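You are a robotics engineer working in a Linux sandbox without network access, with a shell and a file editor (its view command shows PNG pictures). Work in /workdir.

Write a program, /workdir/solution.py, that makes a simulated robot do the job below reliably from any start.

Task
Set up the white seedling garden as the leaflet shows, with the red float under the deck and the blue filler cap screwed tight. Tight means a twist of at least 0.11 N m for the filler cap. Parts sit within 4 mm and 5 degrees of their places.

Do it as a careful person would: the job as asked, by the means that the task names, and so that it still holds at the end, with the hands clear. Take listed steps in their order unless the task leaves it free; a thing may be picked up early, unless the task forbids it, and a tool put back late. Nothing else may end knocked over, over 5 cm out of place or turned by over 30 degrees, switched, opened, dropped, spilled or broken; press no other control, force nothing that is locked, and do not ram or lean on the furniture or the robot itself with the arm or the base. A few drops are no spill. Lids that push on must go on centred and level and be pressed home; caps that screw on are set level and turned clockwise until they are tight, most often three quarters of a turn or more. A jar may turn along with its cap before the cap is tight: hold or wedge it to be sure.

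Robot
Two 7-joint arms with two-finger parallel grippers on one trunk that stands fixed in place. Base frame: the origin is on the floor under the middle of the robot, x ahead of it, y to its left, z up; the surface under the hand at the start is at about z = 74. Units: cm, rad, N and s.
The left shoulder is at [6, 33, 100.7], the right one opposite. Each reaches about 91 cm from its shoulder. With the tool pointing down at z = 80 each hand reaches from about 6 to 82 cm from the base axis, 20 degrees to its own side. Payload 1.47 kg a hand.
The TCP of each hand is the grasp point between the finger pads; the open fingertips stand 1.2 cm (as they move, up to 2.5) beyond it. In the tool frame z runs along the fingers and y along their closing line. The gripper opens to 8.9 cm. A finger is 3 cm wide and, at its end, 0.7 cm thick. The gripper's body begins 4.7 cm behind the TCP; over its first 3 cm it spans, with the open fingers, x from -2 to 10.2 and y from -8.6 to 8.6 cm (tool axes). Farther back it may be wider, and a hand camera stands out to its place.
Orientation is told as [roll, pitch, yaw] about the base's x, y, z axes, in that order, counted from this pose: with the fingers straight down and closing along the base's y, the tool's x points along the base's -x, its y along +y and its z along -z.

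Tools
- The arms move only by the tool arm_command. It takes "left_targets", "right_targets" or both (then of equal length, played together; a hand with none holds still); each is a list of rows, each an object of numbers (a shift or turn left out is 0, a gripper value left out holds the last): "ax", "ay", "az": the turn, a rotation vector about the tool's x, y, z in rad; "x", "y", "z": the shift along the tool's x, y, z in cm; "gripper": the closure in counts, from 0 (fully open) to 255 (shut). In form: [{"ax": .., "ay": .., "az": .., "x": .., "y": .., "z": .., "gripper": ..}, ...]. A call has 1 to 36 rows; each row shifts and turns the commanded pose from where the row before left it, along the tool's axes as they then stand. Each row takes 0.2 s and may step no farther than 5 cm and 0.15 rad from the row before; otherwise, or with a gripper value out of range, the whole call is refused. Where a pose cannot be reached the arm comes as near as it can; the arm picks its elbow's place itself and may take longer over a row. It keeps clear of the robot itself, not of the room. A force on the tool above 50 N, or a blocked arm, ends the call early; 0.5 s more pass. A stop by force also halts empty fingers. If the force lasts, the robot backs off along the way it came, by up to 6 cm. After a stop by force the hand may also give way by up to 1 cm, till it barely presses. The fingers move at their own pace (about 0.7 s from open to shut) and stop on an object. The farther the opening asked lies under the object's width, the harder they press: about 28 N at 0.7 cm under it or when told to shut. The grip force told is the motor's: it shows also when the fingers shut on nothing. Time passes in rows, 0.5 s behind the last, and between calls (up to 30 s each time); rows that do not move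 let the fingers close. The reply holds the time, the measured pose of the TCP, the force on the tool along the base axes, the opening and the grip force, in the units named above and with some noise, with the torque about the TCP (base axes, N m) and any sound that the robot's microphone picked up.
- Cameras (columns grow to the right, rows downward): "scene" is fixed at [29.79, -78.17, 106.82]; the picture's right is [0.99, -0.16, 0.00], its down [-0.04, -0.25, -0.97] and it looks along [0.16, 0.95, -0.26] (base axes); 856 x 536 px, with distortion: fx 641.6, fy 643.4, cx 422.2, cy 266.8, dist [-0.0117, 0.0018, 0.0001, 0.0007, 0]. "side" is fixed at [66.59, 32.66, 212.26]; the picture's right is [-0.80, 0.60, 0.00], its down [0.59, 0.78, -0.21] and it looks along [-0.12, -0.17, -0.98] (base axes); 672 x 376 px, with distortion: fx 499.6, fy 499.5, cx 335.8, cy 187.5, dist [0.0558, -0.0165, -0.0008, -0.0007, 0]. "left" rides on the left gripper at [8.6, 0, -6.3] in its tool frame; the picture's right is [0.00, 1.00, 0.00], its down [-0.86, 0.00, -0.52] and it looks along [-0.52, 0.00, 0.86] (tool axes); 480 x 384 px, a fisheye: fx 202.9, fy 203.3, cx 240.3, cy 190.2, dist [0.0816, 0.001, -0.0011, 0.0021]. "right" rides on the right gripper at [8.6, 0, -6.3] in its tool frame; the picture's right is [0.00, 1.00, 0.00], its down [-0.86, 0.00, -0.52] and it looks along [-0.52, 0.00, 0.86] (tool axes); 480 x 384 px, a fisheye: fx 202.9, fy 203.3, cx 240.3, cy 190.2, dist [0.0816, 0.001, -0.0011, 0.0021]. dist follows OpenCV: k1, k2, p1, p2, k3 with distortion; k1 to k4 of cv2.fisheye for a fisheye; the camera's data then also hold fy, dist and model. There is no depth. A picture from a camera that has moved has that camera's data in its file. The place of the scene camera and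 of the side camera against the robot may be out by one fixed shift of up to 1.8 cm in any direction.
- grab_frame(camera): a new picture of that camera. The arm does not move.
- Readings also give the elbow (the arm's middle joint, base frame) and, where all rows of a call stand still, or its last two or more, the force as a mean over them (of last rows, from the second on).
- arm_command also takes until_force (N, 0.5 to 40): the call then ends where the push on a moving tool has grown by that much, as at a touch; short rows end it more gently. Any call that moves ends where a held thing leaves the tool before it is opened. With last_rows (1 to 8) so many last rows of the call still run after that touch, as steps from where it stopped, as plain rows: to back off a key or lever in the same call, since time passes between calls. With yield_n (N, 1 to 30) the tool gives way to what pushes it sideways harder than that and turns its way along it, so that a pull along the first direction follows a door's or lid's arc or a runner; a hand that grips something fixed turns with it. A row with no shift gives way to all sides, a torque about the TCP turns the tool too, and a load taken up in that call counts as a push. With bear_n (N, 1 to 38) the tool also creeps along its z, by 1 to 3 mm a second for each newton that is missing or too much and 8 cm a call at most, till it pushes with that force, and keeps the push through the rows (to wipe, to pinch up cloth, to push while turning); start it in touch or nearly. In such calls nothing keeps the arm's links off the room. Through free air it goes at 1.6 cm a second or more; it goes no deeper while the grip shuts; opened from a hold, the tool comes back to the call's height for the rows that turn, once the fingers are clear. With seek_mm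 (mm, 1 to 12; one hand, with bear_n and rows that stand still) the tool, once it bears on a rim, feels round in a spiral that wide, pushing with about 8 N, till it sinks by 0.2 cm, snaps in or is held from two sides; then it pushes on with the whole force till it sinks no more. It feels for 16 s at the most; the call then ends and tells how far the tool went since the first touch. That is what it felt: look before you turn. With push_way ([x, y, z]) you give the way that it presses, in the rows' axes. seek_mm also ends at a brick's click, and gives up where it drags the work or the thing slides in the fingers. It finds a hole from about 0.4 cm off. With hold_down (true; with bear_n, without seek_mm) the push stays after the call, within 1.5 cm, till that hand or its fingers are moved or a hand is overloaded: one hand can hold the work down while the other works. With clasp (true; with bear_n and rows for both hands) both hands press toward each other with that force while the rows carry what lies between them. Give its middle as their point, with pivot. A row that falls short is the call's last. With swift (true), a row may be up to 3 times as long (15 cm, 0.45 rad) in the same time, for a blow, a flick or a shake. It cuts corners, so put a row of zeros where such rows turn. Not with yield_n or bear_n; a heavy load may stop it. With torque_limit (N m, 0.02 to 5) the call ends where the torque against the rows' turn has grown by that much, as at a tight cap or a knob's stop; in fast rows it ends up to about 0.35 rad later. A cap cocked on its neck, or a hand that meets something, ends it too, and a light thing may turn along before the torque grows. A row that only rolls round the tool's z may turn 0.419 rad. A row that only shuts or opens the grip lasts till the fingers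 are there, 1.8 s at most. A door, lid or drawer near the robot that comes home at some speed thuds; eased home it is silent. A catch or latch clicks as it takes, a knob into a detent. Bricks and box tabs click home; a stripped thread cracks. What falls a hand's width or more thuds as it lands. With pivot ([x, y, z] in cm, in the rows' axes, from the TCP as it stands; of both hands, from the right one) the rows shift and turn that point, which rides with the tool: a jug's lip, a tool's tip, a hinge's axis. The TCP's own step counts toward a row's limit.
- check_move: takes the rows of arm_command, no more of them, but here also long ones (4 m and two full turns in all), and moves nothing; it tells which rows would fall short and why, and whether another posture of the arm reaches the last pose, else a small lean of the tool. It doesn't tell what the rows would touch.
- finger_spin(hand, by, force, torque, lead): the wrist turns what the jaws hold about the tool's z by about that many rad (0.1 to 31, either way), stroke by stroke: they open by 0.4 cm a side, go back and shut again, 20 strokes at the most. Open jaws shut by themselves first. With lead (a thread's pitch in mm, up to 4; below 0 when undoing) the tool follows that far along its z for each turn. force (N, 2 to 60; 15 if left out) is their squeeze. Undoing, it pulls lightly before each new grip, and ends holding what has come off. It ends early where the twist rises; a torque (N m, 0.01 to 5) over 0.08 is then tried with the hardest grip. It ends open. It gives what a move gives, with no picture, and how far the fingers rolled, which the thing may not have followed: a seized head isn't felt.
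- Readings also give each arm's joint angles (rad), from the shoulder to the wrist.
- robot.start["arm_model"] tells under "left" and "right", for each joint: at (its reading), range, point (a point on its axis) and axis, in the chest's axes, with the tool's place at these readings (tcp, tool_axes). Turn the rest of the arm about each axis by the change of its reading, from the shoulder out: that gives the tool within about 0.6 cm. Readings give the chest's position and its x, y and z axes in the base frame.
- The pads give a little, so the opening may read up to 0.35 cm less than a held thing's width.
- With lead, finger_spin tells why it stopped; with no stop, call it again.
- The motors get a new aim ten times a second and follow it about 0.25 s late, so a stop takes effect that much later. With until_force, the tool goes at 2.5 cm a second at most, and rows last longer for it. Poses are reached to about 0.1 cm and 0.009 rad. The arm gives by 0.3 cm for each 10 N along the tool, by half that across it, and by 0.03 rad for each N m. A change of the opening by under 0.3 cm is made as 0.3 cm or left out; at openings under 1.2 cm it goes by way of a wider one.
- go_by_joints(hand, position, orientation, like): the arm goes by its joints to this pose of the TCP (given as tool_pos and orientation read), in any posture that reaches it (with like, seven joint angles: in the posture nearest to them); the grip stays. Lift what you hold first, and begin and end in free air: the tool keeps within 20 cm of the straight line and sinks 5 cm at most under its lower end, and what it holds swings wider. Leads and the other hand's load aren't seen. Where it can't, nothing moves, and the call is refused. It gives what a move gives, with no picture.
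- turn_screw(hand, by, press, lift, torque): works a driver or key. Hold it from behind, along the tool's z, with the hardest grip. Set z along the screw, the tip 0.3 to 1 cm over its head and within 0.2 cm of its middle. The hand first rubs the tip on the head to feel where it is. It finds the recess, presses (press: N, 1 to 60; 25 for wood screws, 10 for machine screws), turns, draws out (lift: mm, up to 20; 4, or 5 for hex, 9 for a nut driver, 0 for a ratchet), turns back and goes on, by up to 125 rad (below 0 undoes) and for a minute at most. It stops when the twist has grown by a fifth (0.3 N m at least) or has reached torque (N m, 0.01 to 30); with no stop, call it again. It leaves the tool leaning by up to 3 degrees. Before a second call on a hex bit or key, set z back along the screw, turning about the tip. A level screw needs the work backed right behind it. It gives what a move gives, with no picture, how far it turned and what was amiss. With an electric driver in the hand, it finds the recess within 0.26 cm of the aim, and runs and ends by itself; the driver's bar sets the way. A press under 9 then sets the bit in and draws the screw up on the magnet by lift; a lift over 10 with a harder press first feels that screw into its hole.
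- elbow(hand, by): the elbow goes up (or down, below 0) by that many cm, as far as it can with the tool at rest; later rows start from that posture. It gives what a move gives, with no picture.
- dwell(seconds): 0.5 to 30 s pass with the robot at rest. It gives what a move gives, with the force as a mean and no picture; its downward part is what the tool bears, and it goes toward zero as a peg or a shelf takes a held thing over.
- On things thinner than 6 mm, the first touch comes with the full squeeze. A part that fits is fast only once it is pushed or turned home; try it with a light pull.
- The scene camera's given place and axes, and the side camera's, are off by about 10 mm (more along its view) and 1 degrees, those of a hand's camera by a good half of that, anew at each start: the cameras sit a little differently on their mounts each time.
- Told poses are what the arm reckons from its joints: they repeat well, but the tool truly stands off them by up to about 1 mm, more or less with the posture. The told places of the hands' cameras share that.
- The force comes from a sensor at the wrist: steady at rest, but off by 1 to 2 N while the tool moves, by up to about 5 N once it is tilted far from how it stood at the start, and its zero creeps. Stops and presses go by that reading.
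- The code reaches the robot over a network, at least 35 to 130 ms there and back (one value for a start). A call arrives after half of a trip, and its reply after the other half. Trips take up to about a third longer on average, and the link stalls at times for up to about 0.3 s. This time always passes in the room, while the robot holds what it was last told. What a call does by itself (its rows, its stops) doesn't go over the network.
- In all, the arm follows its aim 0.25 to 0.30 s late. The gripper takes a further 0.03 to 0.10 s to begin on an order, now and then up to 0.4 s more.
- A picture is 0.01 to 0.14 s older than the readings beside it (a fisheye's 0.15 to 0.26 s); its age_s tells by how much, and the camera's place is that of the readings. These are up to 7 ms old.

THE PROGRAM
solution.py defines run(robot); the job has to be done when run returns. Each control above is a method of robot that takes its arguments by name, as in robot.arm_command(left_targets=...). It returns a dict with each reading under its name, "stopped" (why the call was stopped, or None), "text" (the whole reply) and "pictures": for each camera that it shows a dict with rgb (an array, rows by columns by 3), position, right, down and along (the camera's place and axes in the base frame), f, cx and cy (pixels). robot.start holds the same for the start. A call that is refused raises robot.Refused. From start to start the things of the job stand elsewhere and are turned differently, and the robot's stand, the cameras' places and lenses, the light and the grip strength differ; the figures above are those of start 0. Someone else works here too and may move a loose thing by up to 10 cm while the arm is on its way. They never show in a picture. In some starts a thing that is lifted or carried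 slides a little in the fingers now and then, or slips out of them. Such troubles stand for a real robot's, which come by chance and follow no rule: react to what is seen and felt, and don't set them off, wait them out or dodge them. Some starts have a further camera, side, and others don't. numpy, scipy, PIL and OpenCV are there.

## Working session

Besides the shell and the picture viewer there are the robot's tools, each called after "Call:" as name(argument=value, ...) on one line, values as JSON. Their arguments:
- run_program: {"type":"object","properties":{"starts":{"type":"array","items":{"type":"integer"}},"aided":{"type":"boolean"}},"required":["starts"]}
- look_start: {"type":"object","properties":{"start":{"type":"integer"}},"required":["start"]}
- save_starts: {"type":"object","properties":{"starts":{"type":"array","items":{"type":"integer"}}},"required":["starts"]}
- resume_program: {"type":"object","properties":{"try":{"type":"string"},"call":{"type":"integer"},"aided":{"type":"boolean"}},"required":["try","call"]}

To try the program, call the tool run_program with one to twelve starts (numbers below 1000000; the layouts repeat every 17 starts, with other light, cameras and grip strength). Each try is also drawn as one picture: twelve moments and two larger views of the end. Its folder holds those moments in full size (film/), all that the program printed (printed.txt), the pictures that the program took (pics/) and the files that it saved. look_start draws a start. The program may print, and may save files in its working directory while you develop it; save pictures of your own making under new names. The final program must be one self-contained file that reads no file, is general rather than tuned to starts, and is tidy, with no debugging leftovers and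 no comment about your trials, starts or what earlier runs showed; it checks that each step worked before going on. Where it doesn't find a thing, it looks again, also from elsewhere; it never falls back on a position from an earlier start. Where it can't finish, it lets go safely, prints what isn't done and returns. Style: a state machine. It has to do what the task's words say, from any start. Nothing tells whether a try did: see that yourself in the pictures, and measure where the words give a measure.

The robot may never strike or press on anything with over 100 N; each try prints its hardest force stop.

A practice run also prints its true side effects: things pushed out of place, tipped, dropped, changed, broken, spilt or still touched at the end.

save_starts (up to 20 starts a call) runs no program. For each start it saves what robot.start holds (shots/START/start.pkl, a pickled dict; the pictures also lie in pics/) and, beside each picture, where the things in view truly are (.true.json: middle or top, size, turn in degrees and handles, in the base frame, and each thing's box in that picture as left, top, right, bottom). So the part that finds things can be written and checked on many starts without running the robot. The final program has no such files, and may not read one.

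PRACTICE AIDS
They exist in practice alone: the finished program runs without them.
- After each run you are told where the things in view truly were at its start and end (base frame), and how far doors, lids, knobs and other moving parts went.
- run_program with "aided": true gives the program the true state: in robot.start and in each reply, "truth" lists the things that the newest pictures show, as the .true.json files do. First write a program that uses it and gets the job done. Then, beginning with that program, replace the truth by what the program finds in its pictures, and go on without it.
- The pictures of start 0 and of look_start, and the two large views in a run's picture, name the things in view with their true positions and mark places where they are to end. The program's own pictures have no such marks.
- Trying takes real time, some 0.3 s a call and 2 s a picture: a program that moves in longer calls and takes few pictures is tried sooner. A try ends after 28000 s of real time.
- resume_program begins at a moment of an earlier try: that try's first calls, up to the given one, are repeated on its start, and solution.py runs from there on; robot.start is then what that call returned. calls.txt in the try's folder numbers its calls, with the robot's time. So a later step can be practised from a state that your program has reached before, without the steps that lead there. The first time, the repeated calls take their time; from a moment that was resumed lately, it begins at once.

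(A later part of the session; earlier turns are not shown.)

```bash
cd /workdir && ls && wc -l src/*.py && cat build.sh && cat src/a_head.py src/b_shape.py src/c_solid.py src/d_parts.py
```

```text
__pycache__
a1.py
a10.py
a11.py
a12.py
a2.py
a3.py
a4.py
a5.py
a6.py
a7.py
a8.py
a9.py
base0.py
build.sh
c1.py
dev
e1.py
e10.py
e11.py
e12.py
e13.py
e2.py
e3.py
e4.py
e5.py
e6.py
e7.py
e8.py
e9.py
ed.py
fake.py
jobs.pkl
lay.py
lib.py
m1.py
m2.py
m3.py
mkjobs.py
mkjobs2.py
mont.py
o1.txt
o2.txt
off.py
p004.pkl
p1.txt
p2.txt
pics
plans.py
resume.py
rooms.pkl
rooms.py
runs
shapefit.py
shots
show.py
sim.py
solution.py
src
src_020
src_031
src_032
src_034
src_040
start0
sum.py
surv.py
t1.py
t2.py
t3.py
t4.py
t5.py
t6.py
t7.py
t8.py
t9.py
top.py
tr.sh
tt.sh
u1.py
u2.py
u3.py
u4.py
v
vis0.py
w1.py
w2.py
w3.py
w4.py
w5.py
w6.py
w7.py
w8.py
x.py
x1.py
x2.py
x3.py
x4.py
x5.py
y1.py
y2.py
y3.py
y4.py
y5.py
y6.py
y7.py
y8.py
y9.py
z1.py
z2.py
z3.py
z4.py
z5.py
z6.py
z7.py
z8.py
z9.py
    99 src/a_head.py
    72 src/b_shape.py
    68 src/c_solid.py
   214 src/d_parts.py
   123 src/e_arm.py
   306 src/f_sight.py
   305 src/g_hand.py
   286 src/h_room.py
   210 src/i_plan.py
   412 src/j_job.py
  2095 total
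#!/bin/bash
# build.sh [dev files...] : concatenates src/*.py (+ dev files) into solution.py
cd /workdir; cat src/*.py "$@" | cat -s > /tmp/s.py
python3 - <<'P'
import re
s=open('/tmp/s.py').read()
s=re.sub(r'\n+(?=(def |class |# -----))',lambda m:'\n\n\n',s)
s=re.sub(r'(# -----[^\n]*)\n+(?=def |class )',r'\1\n\n',s)
s=re.sub(r'(\n    [^\n]*\n)\n(?=[A-Z#])',r'\1\n\n',s)
open('/workdir/solution.py','w').write(s.rstrip()+'\n')
P
python3 -m py_compile solution.py && wc -l solution.py
"""Assemble the seedling garden as its leaflet shows.

A state machine takes the leaflet's steps in order: float, deck, filler cap, net cups, plugs,
domes, markers, posts, lamp bar. Parts are found and measured by fitting their shapes to the
hand cameras' pictures, and each step is checked before the next begins. Units: cm, rad, N.
"""
from collections import namedtuple
from contextlib import suppress
from copy import copy
from itertools import chain, product

import cv2
import numpy as np
from scipy import ndimage
from scipy.sparse.csgraph import dijkstra
from scipy.spatial.transform import Rotation

TABLE = 74.0
AHEAD, LEFT, UP = np.eye(3)
TOOL_DOWN = np.diag([-1.0, 1.0, -1.0])
HANDS = ("left", "right")


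class Setback(Exception):
    """A step went wrong in a way that another attempt may mend."""


class Unreachable(Setback):
    """An arm has no clear posture or way for a move; it hasn't moved."""


# ---------------------------------------------------------------- poses (4 x 4 matrices)

def turn(vector):
    """The rotation matrix of a rotation vector."""
    return cv2.Rodrigues(np.asarray(vector, float))[0]


def turn_of(matrix):
    """The rotation vector of a rotation matrix or pose."""
    return Rotation.from_matrix(matrix[:3, :3]).as_rotvec()


def pose(position=(0, 0, 0), rotation=None):
    out = np.eye(4)
    out[:3, 3] = position
    if rotation is not None:
        out[:3, :3] = rotation
    return out


def upright(x, y, z, yaw=0.0):
    return pose((x, y, z), turn((0, 0, yaw)))


def spins(count):
    """So many even turns about z."""
    return [upright(0, 0, 0, 2 * np.pi * k / count) for k in range(count)]


def nudge(six):
    """The pose of three shifts and a rotation vector."""
    return pose(six[:3], turn(six[3:]))


def inverse(frame):
    return pose(-frame[:3, :3].T @ frame[:3, 3], frame[:3, :3].T)


def carry(frame, points):
    """Points of a frame, or of each of a stack of frames, in the axes that it is given in."""
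    shift = frame[:3, 3] if frame.ndim == 2 else frame[..., None, :3, 3]
    return np.asarray(points, float) @ frame[..., :3, :3].swapaxes(-1, -2) + shift


def raised(frame, height):
    return pose((0, 0, height)) @ frame


def yaw_of(frame):
    return float(np.arctan2(-frame[0, 1], frame[1, 1]))


def lean_of(frame):
    return float(np.arccos(np.clip(frame[2, 2], -1, 1)))


def wrap(angle, period=2 * np.pi):
    return (angle + period / 2) % period - period / 2


def norm(vectors):
    return np.linalg.norm(vectors, axis=-1)


def unit(vectors):
    return vectors / (norm(vectors)[..., None] + 1e-12)


# ---------------------------------------------------------------- shapes as sampled edges

def circle(radius, x=0.0, y=0.0, count=40):
    angle = np.arange(count) * 2 * np.pi / count
    return np.c_[x + radius * np.cos(angle), y + radius * np.sin(angle)]


def oblong(length, width, x=0.0, y=0.0, corner=0.0):
    """A rectangle's outline, anticlockwise, with rounded corners."""
    points = []
    for k, (sx, sy) in enumerate(((1, 1), (-1, 1), (-1, -1), (1, -1))):
        steps = np.linspace(0.02, 0.98, 3 + int(4 * corner)) if corner else np.array([0.5])
        angle = (k + steps) * np.pi / 2
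        points.append(np.c_[x + sx * (length / 2 - corner) + corner * np.cos(angle),
                            y + sy * (width / 2 - corner) + corner * np.sin(angle)])
    return np.vstack(points)


class Edges:
    """Points on a shape's edges, each with its tangent and the normals of its two faces.

    An edge counts where it is on the shape's outline; a painted one wherever its first face
    shows. colour names what is expected on the inner side of the edge; None allows anything.
    """

    def __init__(self, colour, starts, ends, first, second, painted=False, spacing=0.4):
        counts = np.maximum(1, np.round(norm(ends - starts) / spacing).astype(int))
        index = np.repeat(np.arange(len(starts)), counts)
        share = np.concatenate([(np.arange(n) + 0.5) / n for n in counts])[:, None]
        self.colour, self.painted = colour, painted
        self.points = starts[index] + share * (ends - starts)[index]
        self.tangents = unit(ends - starts)[index]
        self.first, self.second = first[index], second[index]

    def seen_from(self, eye):
        """The visible points, their tangents and the ways that lead out of the colour."""
        one = np.sum(self.first * (eye - self.points), axis=1) > 0
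        two = np.sum(self.second * (eye - self.points), axis=1) > 0
        keep = one if self.painted else one != two
        outward = self.second if self.painted else self.first + self.second
        return self.points[keep], self.tangents[keep], outward[keep]


def loft(colour, rings, hole=False, spacing=0.4):
    """The edges of a solid, or of a hole, through outlines at rising heights."""
    grid = np.array([np.c_[outline, np.full(len(outline), z)] for outline, z in rings])
    ahead = np.roll(grid, -1, axis=1)
    sides = unit(np.cross(ahead[:-1] - grid[:-1], grid[1:] - grid[:-1])) * (-1 if hole else 1)
    lid = np.broadcast_to(UP, grid[:1].shape)
    faces = np.concatenate([-lid, sides, lid])
    groups = [(grid, ahead, faces[:-1], faces[1:])]
    if not hole:
        groups.append((grid[:-1], grid[1:], np.roll(sides, 1, axis=1), sides))
    columns = [np.vstack([group[k].reshape(-1, 3) for group in groups]) for k in range(4)]
    return Edges(colour, *columns, spacing=spacing)


def prism(colour, outline, low, high, **options):
    return loft(colour, [(outline, low), (outline, high)], **options)


def lathe(colour, profile, x=0.0, y=0.0, **options):
    return loft(colour, [(circle(radius, x, y), z) for radius, z in profile], **options)


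def painted(colour, outline, z, turned=(0, 0, 0)):
    """An outline that has the colour inside, on a face that looks up until it is turned."""
    starts = np.c_[outline, np.full(len(outline), z)] @ turn(turned).T
    ends, face = np.roll(starts, -1, axis=0), turn(turned) @ UP
    return Edges(colour, starts, ends, np.broadcast_to(face, starts.shape),
                 unit(np.cross(ends - starts, face)), painted=True, spacing=0.25)


# ---------------------------------------------------------------- shapes as solids

Solid = namedtuple("Solid", "frame half radius colour")


def block(length, width, low, high, x=0.0, y=0.0, colour=None):
    """A box. One with a colour serves to spot its thing; if it has no height, for that alone."""
    half = np.array([length, width, high - low]) / 2
    return Solid(pose((x, y, (low + high) / 2)), half, norm(half), colour)


def peg(radius, low, high, x=0.0, y=0.0, colour=None):
    return block(2 * radius, 2 * radius, low, high, x, y, colour)._replace(radius=radius)


def placed(frame, solids):
    return [solid._replace(frame=frame @ solid.frame) for solid in solids]


def beads(solids):
    """Spheres (x, y, z, radius) that roughly fill the solids."""
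    rows = []
    for frame, half, _, _ in (solid for solid in solids if solid.half[2]):
        size = np.clip(half.min(), 0.8, 2.6)
        counts = np.ceil(half / size / 1.3).astype(int)
        axes = [np.linspace(-1, 1, n) * (h - size) * (n > 1) for h, n in zip(half, counts)]
        centres = np.stack(np.meshgrid(*axes), axis=-1).reshape(-1, 3)
        rows.append(np.c_[carry(frame, centres), np.full(len(centres), size)])
    return np.vstack(rows)


class Bodies:
    """Solids, each a box cut to a cylinder about its own z, stacked for many queries at once."""

    def __init__(self, solids):
        solids = [solid for solid in solids if solid.half[2]] or solids
        self.inward = np.array([inverse(solid.frame)[:3] for solid in solids], np.float32)
        self.halves = np.array([solid.half for solid in solids], np.float32).T[..., None]
        self.radii = np.array([solid.radius for solid in solids], np.float32)[:, None]

    def local(self, points):
        """The points' x, y and z in every solid's own frame."""
        flat = np.reshape(points, (-1, 3)).astype(np.float32)
        return (self.inward[..., :3] @ flat.T + self.inward[..., 3:]).swapaxes(0, 1)

    def distance(self, points):
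        """How far each point lies outside the nearest solid; below zero inside one."""
        local = self.local(points)
        x, y, z = np.abs(local) - self.halves
        side = np.hypot(np.maximum(x, 0), np.maximum(y, 0)) + np.minimum(np.maximum(x, y), 0)
        side = np.maximum(side, np.hypot(local[0], local[1]) - self.radii)
        gap = np.hypot(np.maximum(side, 0), np.maximum(z, 0)) + np.minimum(np.maximum(side, z), 0)
        return gap.min(axis=0).reshape(np.shape(points)[:-1])

    def hide(self, eye, points, slack=0.1):
        """Which points lie inside a solid, or behind one as the eye sees it."""
        start = self.local(eye)
        ray = self.local(points) - start + 1e-6
        one, two = (slack - self.halves - start) / ray, (self.halves - slack - start) / ray
        a = ray[0] ** 2 + ray[1] ** 2
        b = start[0] * ray[0] + start[1] * ray[1]
        c = start[0] ** 2 + start[1] ** 2 - (self.radii - slack) ** 2
        root = np.sqrt(np.maximum(b * b - a * c, 0))
        enter = np.maximum(np.minimum(one, two).max(axis=0), (-b - root) / a)
        leave = np.minimum(np.maximum(one, two).min(axis=0), (-b + root) / a)
        return ((enter < leave) & (enter > 0) & (enter < 1)).any(axis=0)


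# ---------------------------------------------------------------- the parts

# Colours as log(red / green), log(green / blue) and 0.3 log(brightness), less the table's.
COLOURS = {
    "white": (-0.23, -0.28, 0.1), "slate": (-0.37, -0.25, -0.14), "black": (-0.17, -0.24, -0.45),
    "brown": (0.13, 0.15, -0.42), "clear": (-0.17, -0.2, 0.07), "red": (1.0, -0.12, -0.17),
    "blue": (-0.7, -0.84, -0.05), "green": (-0.57, 0.38, -0.12), "purple": (0.1, -0.75, -0.15),
    "yellow": (0.0, 1.15, -0.08), "steel": (-0.2, -0.22, 0.0)}

# The fingertips reach down to point and close along a line over width, starting from opening.
# A grip with a cost is a second choice.
Grip = namedtuple("Grip", "point closing width opening cost", defaults=(0,))
# The least share of a thing's edges that must show where it stood, at its seat, and elsewhere.
Least = namedtuple("Least", "stayed seated found", defaults=(0.3, 0.4, 0.55))
# A kind looks the same in so many places in one turn about its z; ROUND stands for any turn.
# It can rest on a floor when turned about its y by any of its leans. Once it has toppled, it is
# taken by a pinch about a point.
Kind = namedtuple("Kind", "name solids edges places grips leans pinches least tell",
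                  defaults=(1, (), (0,), (), Least(), None))
# A tell bears out a part whose edges could be mistaken. Of its points that face a camera, a
# share above low must have tints that pass the test, and a share above high leaves no doubt.
Tell = namedtuple("Tell", "points normals test low high")
ROUND, LYING, INVERTED = 24, np.pi / 2, np.pi

HOLE_XS, HOLE_Y, RAIL_Y = (-6.8, 0.0, 6.8), 1.2, -3.8
STEM_X, NECK_X, SOCKET_X = -12.2, 12.2, 16.3
PLATE, RAIL_TOP, NECK_TOP = 0.4, 1.9, 2.2
FOOT, FLOOR, LEDGE, RIM, SOCKET_TOP = 0.2, 0.55, 6.0, 7.07, 6.57

TANK = Kind(
    "tank",
    [block(30, 11, RIM, RIM, colour="white"), block(30, 11, 0, FLOOR),
     peg(1.6, FLOOR, 2.0, STEM_X, HOLE_Y)]
    + [block(29.6, 0.7, 0, RIM, y=y) for y in (-5.15, 5.15)]
    + [block(0.7, 10.6, 0, RIM, x) for x in (-14.65, 14.65)]
    + [peg(1.37, 0, SOCKET_TOP, x) for x in (-SOCKET_X, SOCKET_X)]
    + [peg(1.37, SOCKET_TOP, SOCKET_TOP, x, colour="white") for x in (-SOCKET_X, SOCKET_X)]
    + [block(30, 0.5, RIM, RIM, y=y, colour="white") for y in (-5.3, 5.3)],
    [prism("white", oblong(30, 11, corner=0.4), FOOT, RIM),
     prism("slate", circle(1.6, STEM_X, HOLE_Y, 24), 0.5, 2.0, spacing=0.2)]
    + [prism("white", circle(1.37, x, 0, 24), FOOT, SOCKET_TOP) for x in (-SOCKET_X, SOCKET_X)])

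DECK = Kind(
    "deck",
    [block(29.3, 10.3, 0, PLATE, colour="slate"), block(18.6, 1.25, PLATE, RAIL_TOP, y=RAIL_Y),
     peg(1.45, PLATE, NECK_TOP, NECK_X, HOLE_Y)],
    [prism("slate", oblong(29.3, 10.3), 0, PLATE),
     prism("slate", circle(0.7, STEM_X, HOLE_Y, 16), 0, PLATE, hole=True),
     painted("black", circle(1.05, NECK_X, HOLE_Y, 24), NECK_TOP)]
    + [prism("slate", circle(2.15, x, HOLE_Y), 0, PLATE, hole=True) for x in HOLE_XS]
    + [painted("black", oblong(2.55, 0.6, x, RAIL_Y), RAIL_TOP) for x in HOLE_XS],
    grips=[Grip((x, RAIL_Y, 1.2), closing, 1.25, 3.0, 0.1 * abs(x)) for x in (0, -3.4, 3.4)
           for closing in (LEFT, -LEFT)], least=Least(0.54, 0.58, 0.6))

FLOAT = Kind(
    "float", [peg(1.2, 0, 1.75, colour="red"), peg(0.3, 1.75, 8.1, colour="red")],
    [lathe("red", [(1.2, 0), (1.2, 1.75)]), lathe("red", [(0.3, 1.75), (0.3, 8.1)], spacing=0.25)],
    ROUND, [Grip((0, 0, 5.9), LEFT, 0.6, 2.6)], (0, LYING, 1.71),
    [Grip((0, 0, 6.0), LEFT, 0.6, 2.6), Grip((0, 0, 0.9), LEFT, 2.4, 4.0, 2)])

CAP = Kind(
    "cap", [peg(1.76, 0, 1.77, colour="blue")],
    [lathe("blue", [(1.76, 0), (1.76, 1.77)]), painted(None, circle(1.5), 0, (0, INVERTED, 0))],
    ROUND, [Grip((0, 0, 0.7), LEFT, 3.5, 5.2)], (0, LYING, INVERTED),
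    [Grip((0, 0, 1.6), LEFT, 3.5, 5.2), Grip((0, 0, 0.9), UP, 1.77, 3.4, 4)])

CUP = Kind(
    "net cup",
    [peg(1.6, 0, 3.75, colour="black"), peg(1.9, 2.4, 3.75), peg(2.55, 3.75, 4.1, colour="black"),
     peg(2.15, 4.1, 5.0)],
    [lathe("black", [(1.45, 0), (2.08, 3.8)]), lathe("black", [(2.53, 3.8), (2.53, 4.18)]),
     lathe("black", [(2.22, 4.18), (2.09, 4.98)])],
    ROUND, [Grip((0, 0, 3.1), LEFT, 5.0, 6.6), Grip((0, 0, 4.3), LEFT, 4.35, 5.9, 8)],
    (0, 1.31, INVERTED), [Grip((0, 0, 3.9), LEFT, 5.0, 6.6), Grip((0, 0, 2.5), UP, 5.0, 6.6, 4)])

PLUG = Kind(
    "plug", [peg(1.33, 0, 3.5, colour="brown"), peg(1.58, 3.5, 5.2, colour="brown"),
             peg(1.0, 5.8, 6.6, colour="green")],
    [lathe("brown", [(1.24, 0), (1.41, 2.5), (1.67, 5.17)])],
    ROUND, [Grip((0, 0, 4.2), LEFT, 3.3, 4.9)], (0, 1.49, INVERTED),
    [Grip((0, 0, 4.8), LEFT, 3.3, 4.9), Grip((0, 0, 1.5), LEFT, 2.9, 4.5, 2)],
    tell=Tell(np.c_[circle(0.6, count=12), np.full(12, 6.2)], 0.8 * UP,
              lambda tints: tints[:, 1] - tints[:, 0] > 0.25, 0.1, 0.35))

# All shows through a dome, but nothing looks dark.
SHELL = lathe("clear", [(2.53, 0), (2.5, 3.7), (2.25, 4.1), (1.7, 4.5), (0.8, 4.6)])
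DOME = Kind(
    "dome", [peg(2.5, 0, 4.5, colour="clear")],
    [SHELL, prism("clear", circle(2.4), 0, 0.05, hole=True)],
    ROUND, [Grip((0, 0, 1.8), LEFT, 5.0, 6.6)], (0, LYING, INVERTED),
    [Grip((0, 0, 2.6), LEFT, 5.0, 6.6), Grip((0, 0, 2.3), UP, 4.6, 6.2, 4)], Least(seated=0.33),
    Tell(SHELL.points, unit(SHELL.first + SHELL.second) * (SHELL.points[:, 2:] > 0.3),
         lambda tints: tints[:, 2] > -0.33, 0.8, 0.97))

MARKER_WIDTHS = ((1.5, 0), (2.1, 0.14), (2.4, 0.5), (2.4, 4.1), (2.1, 4.46), (1.5, 4.6))
MARKERS = [Kind(
    colour + " marker", [block(0.3, 2.4, 0, 4.6, colour=colour)],
    [loft(colour, [(oblong(0.27, width), z) for width, z in MARKER_WIDTHS], spacing=0.2)]
    + [painted(None, oblong(0.5, 1.8, -3.33 * side), 0.135, (0, side * LYING, 0)) for side in (1, -1)],
    2, [Grip((0, 0, 2.6), LEFT, 2.4, 3.8)], (LYING,),
    [Grip((0, 0, 3.4), LEFT, 2.4, 3.8), Grip((0, 0, 2.3), UP, 4.6, 6.0, 4), Grip((0, 0, 2.8), AHEAD, 0.3, 2.0, 4)])
    for colour in ("green", "purple", "yellow")]

POST = Kind(
    "post", [peg(0.7, 0, 17, colour="steel")], [lathe(None, [(0.68, 0), (0.68, 17)])],
    ROUND, [Grip((0, 0, 13.5), LEFT, 1.4, 3.2)], (LYING,),
    [Grip((0, 0, z), LEFT, 1.4, 3.2, 0.2 * abs(z - 13)) for z in (13, 15.5, 9, 4)], Least(0.3, 0.45, 0.6))

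BAR = Kind(
    "lamp bar",
    [block(36.4, 4.2, 2.2, 2.2, colour="white"), block(33, 4.2, 1.7, 2.75)]
    + [peg(1.85, 0, 2.75, x) for x in (-SOCKET_X, SOCKET_X)],
    [prism("white", oblong(36.4, 4.2, corner=1.9), 1.7, 2.75)]
    + [prism("slate", circle(1.8, x, 0, 24), 0, 1.7) for x in (-SOCKET_X, SOCKET_X)],
    2, [Grip((x, 0, 1.5), LEFT, 4.2, 5.2, 0.1 * abs(x)) for x in (0, -3.4, 3.4)],
    least=Least(0.3, 0.28, 0.4))

# The rack's y runs from its markers to its posts.
RACK_MARKERS, RACK_POSTS = (0.0, 5.0, -5.0), ((-2.62, 11.7), (2.62, 11.7))
RACK = Kind(
    "rack",
    [block(9.9, 18, 0, 1.1, y=2.55), block(9.9, 3.9, 0, 3.8, y=11.7)]
    + [block(4.7, 1.25, 1.1, 2.4, y=y) for y in RACK_MARKERS],
    [painted(None, oblong(9.9, 18, y=2.55), 1.1), painted(None, oblong(9.9, 3.9, y=11.7), 3.8)]
    + [painted(None, oblong(4.7, 1.25, y=y), 2.4) for y in RACK_MARKERS]
    + [painted("brown", circle(0.72, x, y, 16), 3.8) for x, y in RACK_POSTS])

# A leaflet leans back, toward its stand's y.
STAND = Kind("leaflet", [block(40, 13, 0, 4, y=10)] + [
    block(length, 6, 0, 0, length / 2 - 21.15, 3.2, "white") for length in (6, 30)], [])
SHEET = Kind("sheet", [block(42.3, 0.6, 0, 30.2, y=0.3)],
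             [prism("white", oblong(42.3, 0.6, y=0.3), 0, 30.2, spacing=0.8)])
SHEET_ON_STAND = pose(rotation=turn((-0.49, 0, 0)))


def resting(kind, lean, floor):
    """The pose in which a thing of the kind lies on a floor at the given lean."""
    rotation = turn((0, lean, 0))
    heights = [edges.points @ rotation[2] for edges in kind.edges] if lean else [[0]]
    return pose((0, 0, floor - min(map(min, heights))), rotation)


class Thing:
    """Something in the room. It rides on its base, a thing or a hand, if it has one."""

    def __init__(self, kind, frame=np.eye(4), base=None):
        self.kind, self.name = kind, kind.name
        self.base, self.riders, self.local = None, [], frame
        self.mount(base, frame)

    @property
    def frame(self):
        return self.base.frame @ self.local if self.base else self.local

    @frame.setter
    def frame(self, frame):
        self.local = inverse(self.base.frame) @ frame if self.base else frame

    @property
    def middle(self):
        points = beads(self.kind.solids)[:, :3]
        return carry(self.frame, (points.min(axis=0) + points.max(axis=0)) / 2)

    @property
    def outline(self):
        return carry(self.frame, np.vstack([edges.points for edges in self.kind.edges]))

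    @property
    def floor(self):
        return self.outline[:, 2].min()

    @property
    def lies_flat(self):
        """Whether it is so low that the fingertips can take it only with their very ends."""
        return self.middle[2] - self.floor < 0.3

    def mount(self, base, local=None):
        """Let it ride on another base, or on none, where it is or at the given place on it."""
        frame = self.frame
        if self.base:
            self.base.riders.remove(self)
        if base:
            base.riders.append(self)
        self.base = base
        self.frame = frame
        if local is not None:
            self.local = local

    def root(self):
        return self.base.root() if isinstance(self.base, Thing) else self

    def group(self):
        """The thing and all that rides on it."""
        return [self] + [thing for rider in self.riders for thing in rider.group()]

    def solids(self, origin=np.eye(4)):
        """The solids of its group, as seen from the given frame."""
        return [solid for thing in self.group()
                for solid in placed(inverse(origin) @ thing.frame, thing.kind.solids)]


def loaded_rack():
    rack = Thing(RACK)
    for kind, y in zip(MARKERS, RACK_MARKERS):
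        Thing(kind, upright(0, y, 1.2, np.pi / 2), rack)
    for x, y in RACK_POSTS:
        Thing(POST, pose((x, y, 1.0)), rack)
    return rack


def leaflet():
    return Thing(SHEET, SHEET_ON_STAND, Thing(STAND)).base
```

```bash
cd /workdir && cat src/e_arm.py src/f_sight.py
```

```text
# ---------------------------------------------------------------- the arms' geometry

FULL_OPENING, WRIST = 8.9, 24.7
ARM_MARGIN, HAND_MARGIN = 1.5, 0.1
ELBOW_OFFSETS = (0.0, -6.0, 6.0, -12.0, 12.0, -19.0, 19.0)


def fingertip(opening):
    """How far the fingertips stand beyond the TCP."""
    return np.sqrt(5.5 ** 2 - (opening / 2 - 0.9) ** 2) - 3.0


def finger_beads(opening):
    """Spheres (x, y, z, radius) for the fingers and their knuckles, in the tool frame."""
    tip, y = fingertip(opening), opening / 2
    rows = [(x, y + 0.35, tip - z, 0.4) for x in (-1.1, -0.4, 0.4, 1.1) for z in (0.35, 1.1)]
    rows += [(x, y + 0.7, tip - z, 0.75) for x in (-0.75, 0.75) for z in (2.2, 3.3, 4.4)]
    rows += [(0, y + 1.7, tip - 5.6, 1.5), (0, 4.0 + 0.72 * y, tip - 7.2, 1.6)]
    return np.vstack([rows, np.multiply(rows, (1, -1, 1, 1))])


PALM_BEADS = np.array(
    [(0, y, -7.1, 2.7) for y in (-2.9, 0, 2.9)] + [(0, y, -10.8, 3.2) for y in (-2.3, 2.3)]
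    + [(0, y, -15, 3.9) for y in (-1.5, 1.5)]
    + [(-3.8, 0, -9.7, 2.7), (9.3, 0, -8.1, 2.4), (6.8, 0, -10, 1.1), (4.8, 0, -11.3, 1.1)])


class Arm:
    """The kinematics and bulk of one arm, for many postures at once."""

    def __init__(self, start, side):
        model = start["arm_model"][side]
        chest = pose(start["chest position"], np.transpose(start["chest axes"]))
        self.sign = 1 if side == "left" else -1
        self.zero, self.limits = np.array(model["at"]), np.array(model["range"])
        self.points = carry(chest, model["point"])
        self.axes = unit(np.array(model["axis"]) @ chest[:3, :3].T)
        self.tip = chest @ pose(model["tcp"], turn(turn_of(np.transpose(model["tool_axes"]))))
        self.twists = np.zeros((7, 4, 4))
        self.twists[:, :3, :3] = np.cross(np.eye(3), self.axes[:, None])
        self.twists[:, :3, 3] = np.cross(self.points, self.axes)
        self.shoulder = shoulder = self.points[0]
        elbow, wrist = self.points[3], self.points[4]
        _, back, down, out, rear, across, _ = self.axes * self.sign
        self.bulk = [
            (0, shoulder - 6.5 * back, 5.5), (1, shoulder - 10 * down - 6.5 * back, 5.5),
            (1, shoulder - 19 * down, 5.0), (2, elbow - 3 * out, 5.0),
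            (2, elbow - 3 * out + 7 * down, 5.0), (3, elbow + 7.5 * out, 6.3),
            (3, wrist + 27 * rear + 7.5 * out, 5.8), (3, wrist + 27 * rear, 4.5),
            (3, wrist + 17 * rear, 4.3), (4, wrist + 7 * rear + 6 * across, 4.0),
            (4, wrist + 5.5 * across, 4.5), (4, wrist - 1.5 * across, 4.5),
            (6, carry(self.tip, (0, 0, -26)), 4.3), (6, carry(self.tip, (0, 0, -19)), 4.3)]

    def links(self, joints):
        """How each link has moved from the model's posture."""
        angles = (joints - self.zero)[..., None, None]
        links = np.eye(4) + np.sin(angles) * self.twists
        links += (1 - np.cos(angles)) * (self.twists @ self.twists)
        for k in range(1, 7):
            links[:, k] = links[:, k - 1] @ links[:, k]
        return links

    def tools(self, joints):
        return self.links(joints)[:, 6] @ self.tip

    def spheres(self, joints, hand):
        """The centres and radii of the arm's spheres, followed by those of the hand."""
        links = self.links(joints)
        centres = [links[:, k, :3, :3] @ centre + links[:, k, :3, 3] for k, centre, _ in self.bulk]
        held = carry(links[:, 6] @ self.tip, hand[:, :3])
        radii = np.r_[[radius + ARM_MARGIN for _, _, radius in self.bulk], hand[:, 3] + HAND_MARGIN]
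        return np.concatenate([np.stack(centres, axis=1), held], axis=1), radii

    def seeds(self, goals):
        """Elbow-up postures that point toward the goals."""
        away = goals[:, :3, 3] - WRIST * goals[:, :3, 2] - self.shoulder
        bearing = np.arctan2(away[:, 1], away[:, 0])
        reach = np.clip((norm(away) - 35) / 35, 0, 1)
        joints = np.tile([0.0, -0.4, 0.0, 2.2, 0.0, 1.3, 0.1], (len(goals), 1))
        joints[:, 0] = -self.sign * bearing
        return joints + reach[:, None] * np.array([0, 1.4, 0, -1.5, 0, -0.2, 0])

    def solve(self, goals, joints, offsets=None):
        """Postures that reach the goals from the given ones, and which of them do.

        With offsets, the elbow is drawn that far sideways out of the arm's upright plane.
        """
        joints = np.array(joints, float)
        sideways = unit(np.cross(UP, goals[:, :3, 3] - WRIST * goals[:, :3, 2] - self.shoulder))
        for count in range(10 if offsets is None else 22):
            links = self.links(joints)
            tools = links[:, 6] @ self.tip
            axes = np.einsum("nkij,kj->nki", links[..., :3, :3], self.axes)
            points = np.einsum("nkij,kj->nki", links[..., :3, :3], self.points) + links[..., :3, 3]
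            sine = np.cross(tools[:, :3, :3], goals[:, :3, :3], axis=1).sum(axis=2) / 2
            cosine = (np.sum(tools[:, :3, :3] * goals[:, :3, :3], axis=(1, 2)) - 1) / 2
            error = np.zeros((len(goals), 7))
            slope = np.zeros((len(goals), 7, 7))
            error[:, :3] = (goals - tools)[:, :3, 3] / 30
            error[:, 3:6] = unit(sine) * np.arctan2(norm(sine), cosine)[:, None]
            slope[..., :3] = np.cross(axes, tools[:, None, :3, 3] - points) / 30
            slope[..., 3:6] = axes
            if offsets is not None and count < 15:
                swing = np.cross(axes[:, :3], points[:, 3:4] - points[:, :3])
                slope[:, :3, 6] = np.einsum("nki,ni->nk", swing, sideways) / 120
                error[:, 6] = (offsets - np.sum((points[:, 3] - self.shoulder) * sideways, 1)) / 120
            damping = (2e-4 + 0.03 * norm(error[:, :6]))[:, None, None] * np.eye(7)
            step = np.linalg.solve(slope @ slope.swapaxes(1, 2) + damping, slope @ error[..., None])
            joints += step[..., 0] / np.maximum(1, np.abs(step[:, :6]).max(axis=1) / 0.5)
        if offsets is not None:
            joints[:, 6] = wrap(joints[:, 6])
        return joints, (norm(error[:, :6]) < 2e-3) & (self.slack(joints) > 0.12)

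    def slack(self, joints):
        """How far the postures are from a joint's limit, a straight elbow or a locked shoulder.

        Near that lock, a small move of the tool swings the elbow far out.
        """
        room = np.minimum(joints - self.limits[:, 0], self.limits[:, 1] - joints).min(axis=1)
        lock = np.hypot(joints[:, 1], np.cos(joints[:, 2]))
        return np.min([room, joints[:, 3] - 0.58, lock - 0.3], axis=0)


# ---------------------------------------------------------------- seeing

CELL = 0.5
GRID = np.stack(np.meshgrid(np.arange(15, 105, CELL), np.arange(-75, 75, CELL), indexing="ij"), -1)
TABLE_TOP = np.dstack([GRID, np.full(GRID.shape[:2], TABLE)])
DRAWS = np.random.default_rng(0).uniform(-2, 2, (1500, 12))


class Match(namedtuple("Match", "frame hits count crosswise correction spread")):
    """A fitted pose, at which so many hits were found of a count of points that should show.

    crosswise is the share of hits among the points that a shift along the pivot's x would move.
    """

    @property
    def share(self):
        return self.hits / (self.count + 3)

    @property
    def weight(self):
        """What speaks for the pose, less what speaks against it."""
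        return self.hits - 0.4 * self.count


def tint(colours):
    red, green, blue = np.moveaxis(np.log(np.maximum(colours, 0) + 6), -1, 0)
    return np.stack([red - green, green - blue, 0.1 * (red + green + blue)], axis=-1)


class View:
    """A picture from a hand's fisheye camera."""

    def __init__(self, hand, picture):
        self.hand, self.tool = hand, hand.frame
        axes = np.transpose([picture["right"], picture["down"], picture["along"]])
        self.told = pose(picture["position"], turn(turn_of(axes)))
        self.focus = np.array([picture["f"], picture["fy"]])
        self.centre = np.array([picture["cx"], picture["cy"]])
        self.lens = np.r_[picture["dist"][::-1], 1.0]
        self.colours = cv2.GaussianBlur(picture["rgb"].astype(np.float32), (0, 0), 0.6)
        self.free = np.zeros(self.colours.shape[:2], np.uint8)
        cv2.circle(self.free, self.centre.astype(int), 228, 1, -1)
        self.free[:6] = self.free[325:] = 0
        fingers = finger_beads(hand.opening)
        centres = carry(hand.frame, fingers[:, :3])
        sizes = self.focus[0] * (fingers[:, 3] + hand.doubt) / norm(centres - self.camera[:3, 3])
        for pixel, size in zip(self.project(centres), sizes):
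            cv2.circle(self.free, pixel.astype(int), int(1.15 * size), 0, -1)

    @property
    def camera(self):
        return self.told @ self.hand.correction

    def carried(self):
        """The same picture as if it had been taken from where the hand is now."""
        view = copy(self)
        view.told = self.hand.frame @ inverse(self.tool) @ self.told
        return view

    def project(self, points, camera=None):
        camera = self.camera if camera is None else camera
        local = (points - camera[:3, 3]) @ camera[:3, :3]
        angle = np.arctan2(norm(local[..., :2]), local[..., 2])
        bent = angle * np.polyval(self.lens, angle ** 2)
        return self.centre + self.focus * unit(local[..., :2]) * bent[..., None]

    def sample(self, pixels):
        return cv2.remap(self.colours, pixels.astype(np.float32), None, cv2.INTER_CUBIC)

    def shows(self, points, scenery):
        """Which points are in the picture and hidden neither by the hand nor by the scenery."""
        pixels = np.clip(self.project(points), 0, np.subtract(self.free.shape[::-1], 1)).astype(int)
        shown = self.free[pixels[..., 1], pixels[..., 0]] > 0
        if scenery and shown.any():
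            shown[shown] = ~scenery.hide(self.camera[:3, 3], points[shown])
        return shown

    def tints(self, points, scenery=None):
        """The tints seen at a table of points, and which of the points show."""
        return tint(self.sample(self.project(points))) - self.hand.wood, self.shows(points, scenery)

    def plan(self, grid, z, scenery=None):
        return self.tints(np.dstack([grid, np.full(grid.shape[:2], z)]), scenery)

    def wood(self):
        """At which points of the table its wood shows."""
        tints, shown = self.tints(TABLE_TOP)
        return shown & (norm(tints[..., :2]) < 0.17) & (tints[..., 2] > -0.2)

    def edge_profiles(self, points, tangents, outward, looks, reach):
        """Scan across expected edges, in half pixels: their normals, where edges are, how sure."""
        pixels = self.project(points)
        along = unit(self.project(points + 0.01 * tangents) - pixels)
        normals = along[:, ::-1] * (1, -1)
        leaving = np.sum(normals * (self.project(points + 0.01 * outward) - pixels), axis=1)
        normals *= np.where(leaving < 0, -1, 1)[:, None]
        steps = np.arange(-2 * reach - 4, 2 * reach + 5) / 2
        lines = pixels[:, None] + steps[:, None] * normals[:, None]
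        profile = sum(self.sample(lines + k * along[:, None]) for k in (-1, 0, 1)) / 3
        contrast = norm(profile[:, 2:] - profile[:, :-2])
        before, peak, after = contrast[:, 2:-4], contrast[:, 3:-3], contrast[:, 4:-2]
        tints = tint(profile) - self.hand.wood
        unlike = norm(tints - looks[:, None, :3])
        step = looks[:, 3:4] * (unlike[:, 8:] - unlike[:, :-8])
        step += looks[:, 4:] * norm(tints[:, 8:] - tints[:, :-8])
        sure = np.clip(step / 0.08 - 0.3, 0, 1) * np.clip(peak / 4 - 0.3, 0, 1)
        sure *= ((peak >= before) & (peak > after)) * (0.6 + 0.4 * np.tanh(peak / 15))
        places = steps[4:-4] + 0.25 * (before - after) / np.minimum(before - 2 * peak + after, -1e-6)
        return normals, places, sure


def edge_look(colour):
    """An edge's inner colour, how much a step to that colour counts and how much any step does."""
    if colour is None:
        return 0, 0, 0, 0, 0.7
    return *COLOURS[colour], 1, 2.0 * (colour == "clear")


def opaque(solids):
    return Bodies([solid for solid in solids if solid.colour != "clear"] + [block(1, 1, 0, 1)])


def visible_edges(thing, view, scenery, alone):
    """Points, tangents, outward ways and looks of the edges that a view should show."""
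    rows = []
    for part in [thing] if alone else [thing] + thing.riders:
        frame = part.frame
        eye = carry(inverse(frame), view.camera[:3, 3])
        for edges in part.kind.edges:
            points, tangents, outward = edges.seen_from(eye)
            row = np.c_[carry(frame, points), tangents @ frame[:3, :3].T, outward @ frame[:3, :3].T,
                        np.tile(edge_look(edges.colour), (len(points), 1))]
            if part.kind.places == ROUND and not edges.painted:
                beyond = 2 * (points + 0.3 * unit(outward)) - eye
                row = row[~opaque(part.kind.solids).hide(eye, beyond)]
            rows.append(row)
    rows = np.vstack(rows)
    return np.hsplit(rows[view.shows(rows[:, :3], scenery)], (3, 6, 9))


def scan(thing, views, others, pivot, spread, widest, alone):
    """Edge profiles in all views, with how each point would shift for each unknown.

    Edges close to the camera get a blur above one, as they magnify the shape's own errors.
    """
    scenery = opaque(others + thing.solids())
    found = []
    for view in views:
        points, *rest = visible_edges(thing, view, scenery, alone)
        if len(points) < 8:
            continue
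        normals, places, sure = view.edge_profiles(points, *rest, widest)
        pixels, slopes = view.project(points), []
        for column in spread.T * 0.01:
            moved = carry(pivot @ nudge(column[:6]) @ inverse(pivot), points)
            shifted = view.project(moved, view.camera @ nudge(column[6:]))
            slopes.append(np.sum((shifted - pixels) * normals, axis=1) / 0.01)
        blur = np.maximum(1, 13 / norm(points - view.camera[:3, 3]))
        found.append((np.transpose(slopes), places, sure, blur[:, None]))
    return [np.vstack(column) for column in zip(*found)]


def vote(slopes, sure):
    """The values of the unknowns, out of many drawn, that bring most points near an edge."""
    some = slice(None, None, 1 + len(slopes) // 400)
    slopes, best = slopes[some], np.zeros(slopes.shape[1])
    for scale, width in ((1.0, 3.0), (0.25, 1.5)):
        heat = ndimage.grey_dilation(sure[some], structure=-0.3 * (np.arange(-6, 7)[None] / width) ** 2)
        heat = np.pad(np.maximum(heat, 0), ((0, 0), (1, 1)))
        draws = np.vstack([best, best + scale * DRAWS[:, :len(best)]])
        index = np.clip(np.rint(2 * draws @ slopes.T) + heat.shape[1] // 2, 0, heat.shape[1] - 1)
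        scores = heat[np.arange(len(slopes)), index.astype(int)].mean(axis=1)
        best = draws[np.argmax(scores - 0.004 * np.sum(draws ** 2, axis=1))]
    return best


def credit(thing, views, others):
    """How far the views bear a thing out by its kind's tell, from 0 to 1."""
    tell, passed = thing.kind.tell, [True] * 2
    for view in views:
        sights = unit(carry(inverse(thing.frame), view.camera[:3, 3]) - tell.points)
        tints, shown = view.tints(carry(thing.frame, tell.points)[None], opaque(others))
        passed.extend(tell.test(tints[0, shown[0] & (np.sum(sights * tell.normals, axis=1) > 0.35)]))
    return np.interp(np.mean(passed), (tell.low, tell.high), (0, 1))


def fit(thing, views, others, spread, pivot=None, alone=False):
    """Fit the edges of a thing, and of its riders, to the views. Nothing is changed.

    spread tells how far the thing may be off: six amounts for shifts and turns in the pivot
    frame, or a matrix whose columns also hold six for the camera's mount. others are solids
    that may hide it.
    """
    if np.ndim(spread) == 1:
        spread = np.eye(12, 6)[:, np.flatnonzero(spread)] * np.extract(spread, spread)
    pivot = thing.frame if pivot is None else pivot
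    frame, hand = thing.frame, views[0].hand
    correction, total = hand.correction, np.zeros(spread.shape[1])
    match = Match(frame, 0.0, 0, 0.0, correction, spread)
    for round_ in range(3):
        scanned = scan(thing, views, others, pivot, spread, 4 if round_ else 24, alone)
        if not scanned:
            break
        slopes, places, sure, blur = scanned
        change = np.zeros_like(total) if round_ else vote(slopes, sure)
        slopes, places = slopes / blur, places / blur
        for width in (2.0, 1.5, 1.0, 0.8):
            misses = places - (slopes @ change)[:, None]
            nearest = np.argmax(sure * np.exp(-0.5 * (misses / (1.5 * width)) ** 2), axis=1)[:, None]
            miss, trust = (np.take_along_axis(a, nearest, 1)[:, 0] for a in (misses, sure))
            weights = trust / (1 + (miss / width) ** 2) ** 2
            firmness = slopes.T @ (slopes * weights[:, None]) + np.eye(len(total))
            change += np.linalg.solve(firmness, slopes.T @ (weights * miss) - total - change)
        total += change
        shift = spread @ total
        thing.frame = pivot @ nudge(shift[:6]) @ inverse(pivot) @ frame
        hand.correction = correction @ nudge(shift[6:])
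        hits = np.minimum(trust / 0.5, 1) * np.exp(-0.5 * miss ** 2)
        across = unit(slopes[:, :2])[:, 0] ** 2
        match = Match(thing.frame, hits.sum(), len(hits), (hits @ across + 2) / (across.sum() + 4),
                      hand.correction, spread @ np.linalg.cholesky(np.linalg.inv(firmness)))
    if thing.kind.tell:
        match = match._replace(hits=match.hits * credit(thing, views, others))
    thing.frame, hand.correction = frame, correction
    return match


def likeness(views, grid, z, colour, scenery):
    """How much each point of a level grid looks like the colour, over all views that show it."""
    total, count = 0.0, 0.3
    for view in views:
        tints, shown = view.plan(grid, z, scenery)
        like = 1 - norm(tints - COLOURS[colour]) / norm(np.array(COLOURS[colour]))
        total, count = total + shown * np.clip(like, 0, 0.7) / 0.7, count + shown
    return (total / count).astype(np.float32)


def spot(thing, views, others, rest, area, yaws=None):
    """Frames at which the colours in the views suggest the thing, resting in the given way."""
    (x0, x1), (y0, y1) = area
    rows, columns = (np.flatnonzero((axis >= low) & (axis <= high)) for axis, low, high
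                     in ((GRID[:, 0, 0], x0, x1), (GRID[0, :, 1], y0, y1)))
    grid, scenery = GRID[np.ix_(rows, columns)], Bodies(others) if others else None
    marks = placed(rest, [solid for solid in thing.solids(thing.frame) if solid.colour])
    plans = [likeness(views, grid, mark.frame[2, 3], mark.colour, scenery) for mark in marks]
    size = int(max(norm(mark.frame[:2, 3]) + norm(mark.half) for mark in marks) / CELL) + 6
    window = np.stack(np.mgrid[-size:size + 1, -size:size + 1], axis=-1) * CELL
    if yaws is None:
        places = thing.kind.places if rest[2, 2] ** 2 > 0.9 else 1
        yaws = np.arange(0, 2 * np.pi / places, 0.3 if size < 16 or places == ROUND else 0.1)
    scores = np.zeros((len(yaws),) + grid.shape[:2], np.float32)
    for score, yaw in zip(scores, yaws):
        for mark, plan in zip(placed(upright(0, 0, 0, yaw), marks), plans):
            gap = Bodies([mark]).distance(np.dstack([window, np.full(window.shape[:2], mark.frame[2, 3])]))
            inside, band = gap < 0.2, (gap > 0.5) & (gap < 2.0)
            kernel = (inside / inside.sum() - band / band.sum()) / len(marks)
            score += cv2.filter2D(plan, -1, kernel, borderType=cv2.BORDER_REFLECT)
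    near = (np.count_nonzero(yaws < yaws[0] + 1.2), 7, 7)
    peaks = np.argwhere((scores == ndimage.maximum_filter(scores, near, mode="wrap")) & (scores > 0.08))
    peaks = peaks[np.argsort(-scores[tuple(peaks.T)])][:200]
    return [(upright(*grid[i, j], 0, yaws[k]) @ rest, scores[k, i, j]) for k, i, j in peaks]


class Hull:
    """The space about a point that all views show in a kind's colour."""

    def __init__(self, kind, views, others, centre):
        marks = [solid for solid in kind.solids if solid.colour]
        cube = np.array(list(product(np.linspace(-0.85, 0.85, 5), repeat=3)))
        self.points = np.vstack([
            carry(mark.frame, (cube * mark.half)[norm(cube[:, :2] * mark.half[:2]) < mark.radius][::2])
            for mark in marks if mark.colour == marks[0].colour])
        self.size, self.vivid = norm(self.points.std(axis=0)), norm(COLOURS[marks[0].colour][:2]) > 0.6
        self.cell = (norm(np.ptp(self.points, axis=0)) + 8) / 40
        self.corner = np.r_[centre[:2] - 20 * self.cell, TABLE]
        grid, scenery = self.corner[:2] + self.cell * np.stack(np.mgrid[:41, :41], axis=-1), opaque(others)
        self.values = np.dstack([likeness(views, grid, z, marks[0].colour, scenery) ** 2
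                                 for z in TABLE + np.arange(0, 16, self.cell)])

    def fill(self, frames):
        """How well things at the frames lie within it."""
        cells = (carry(frames, self.points) - self.corner) / self.cell
        return ndimage.map_coordinates(self.values, np.moveaxis(cells, -1, 0), order=1).mean(axis=-1)

    def admits(self, thing):
        """Whether a thing lies within it and, unless its colour is dull, accounts for most of it."""
        fill = self.fill(thing.frame)
        points = self.corner + self.cell * np.argwhere(self.values >= 0.7 * fill)
        surplus = np.mean(Bodies(thing.solids()).distance(points) > 1.2)
        return fill > 0.12 and (surplus < 0.38 or not self.vivid)

    def guesses(self, count):
        """Frames, turned in any way, that fill it best: the ends of many climbs by random steps."""
        core = ndimage.gaussian_filter(self.values, self.size / 2 / self.cell)
        best = pose(self.corner + self.cell * np.array(np.unravel_index(core.argmax(), core.shape)))
        chance, middle = np.random.default_rng(0), pose(self.points.mean(axis=0))
        for shift, swing in ((0.3, 3), (0.3, 0.4), (0.2, 0.3), (0.1, 0.15), (0.05, 0.07), (0.02, 0.03)):
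            draws = chance.normal(size=(40 * 80, 6)) * (np.arange(40 * 80) % 80 > 0)[:, None]
            steps = np.tile(np.eye(4), (len(draws), 1, 1))
            steps[:, :3, :3] = Rotation.from_rotvec(swing * draws[:, 3:]).as_matrix()
            steps[:, :3, 3] = shift * self.size * draws[:, :3]
            frames = best[..., None, :, :] @ steps.reshape(40, 80, 4, 4)
            best = frames[np.arange(40), self.fill(frames @ inverse(middle)).argmax(axis=1)]
        best = best @ inverse(middle)
        return best[np.argsort(-self.fill(best))[:count]]
```

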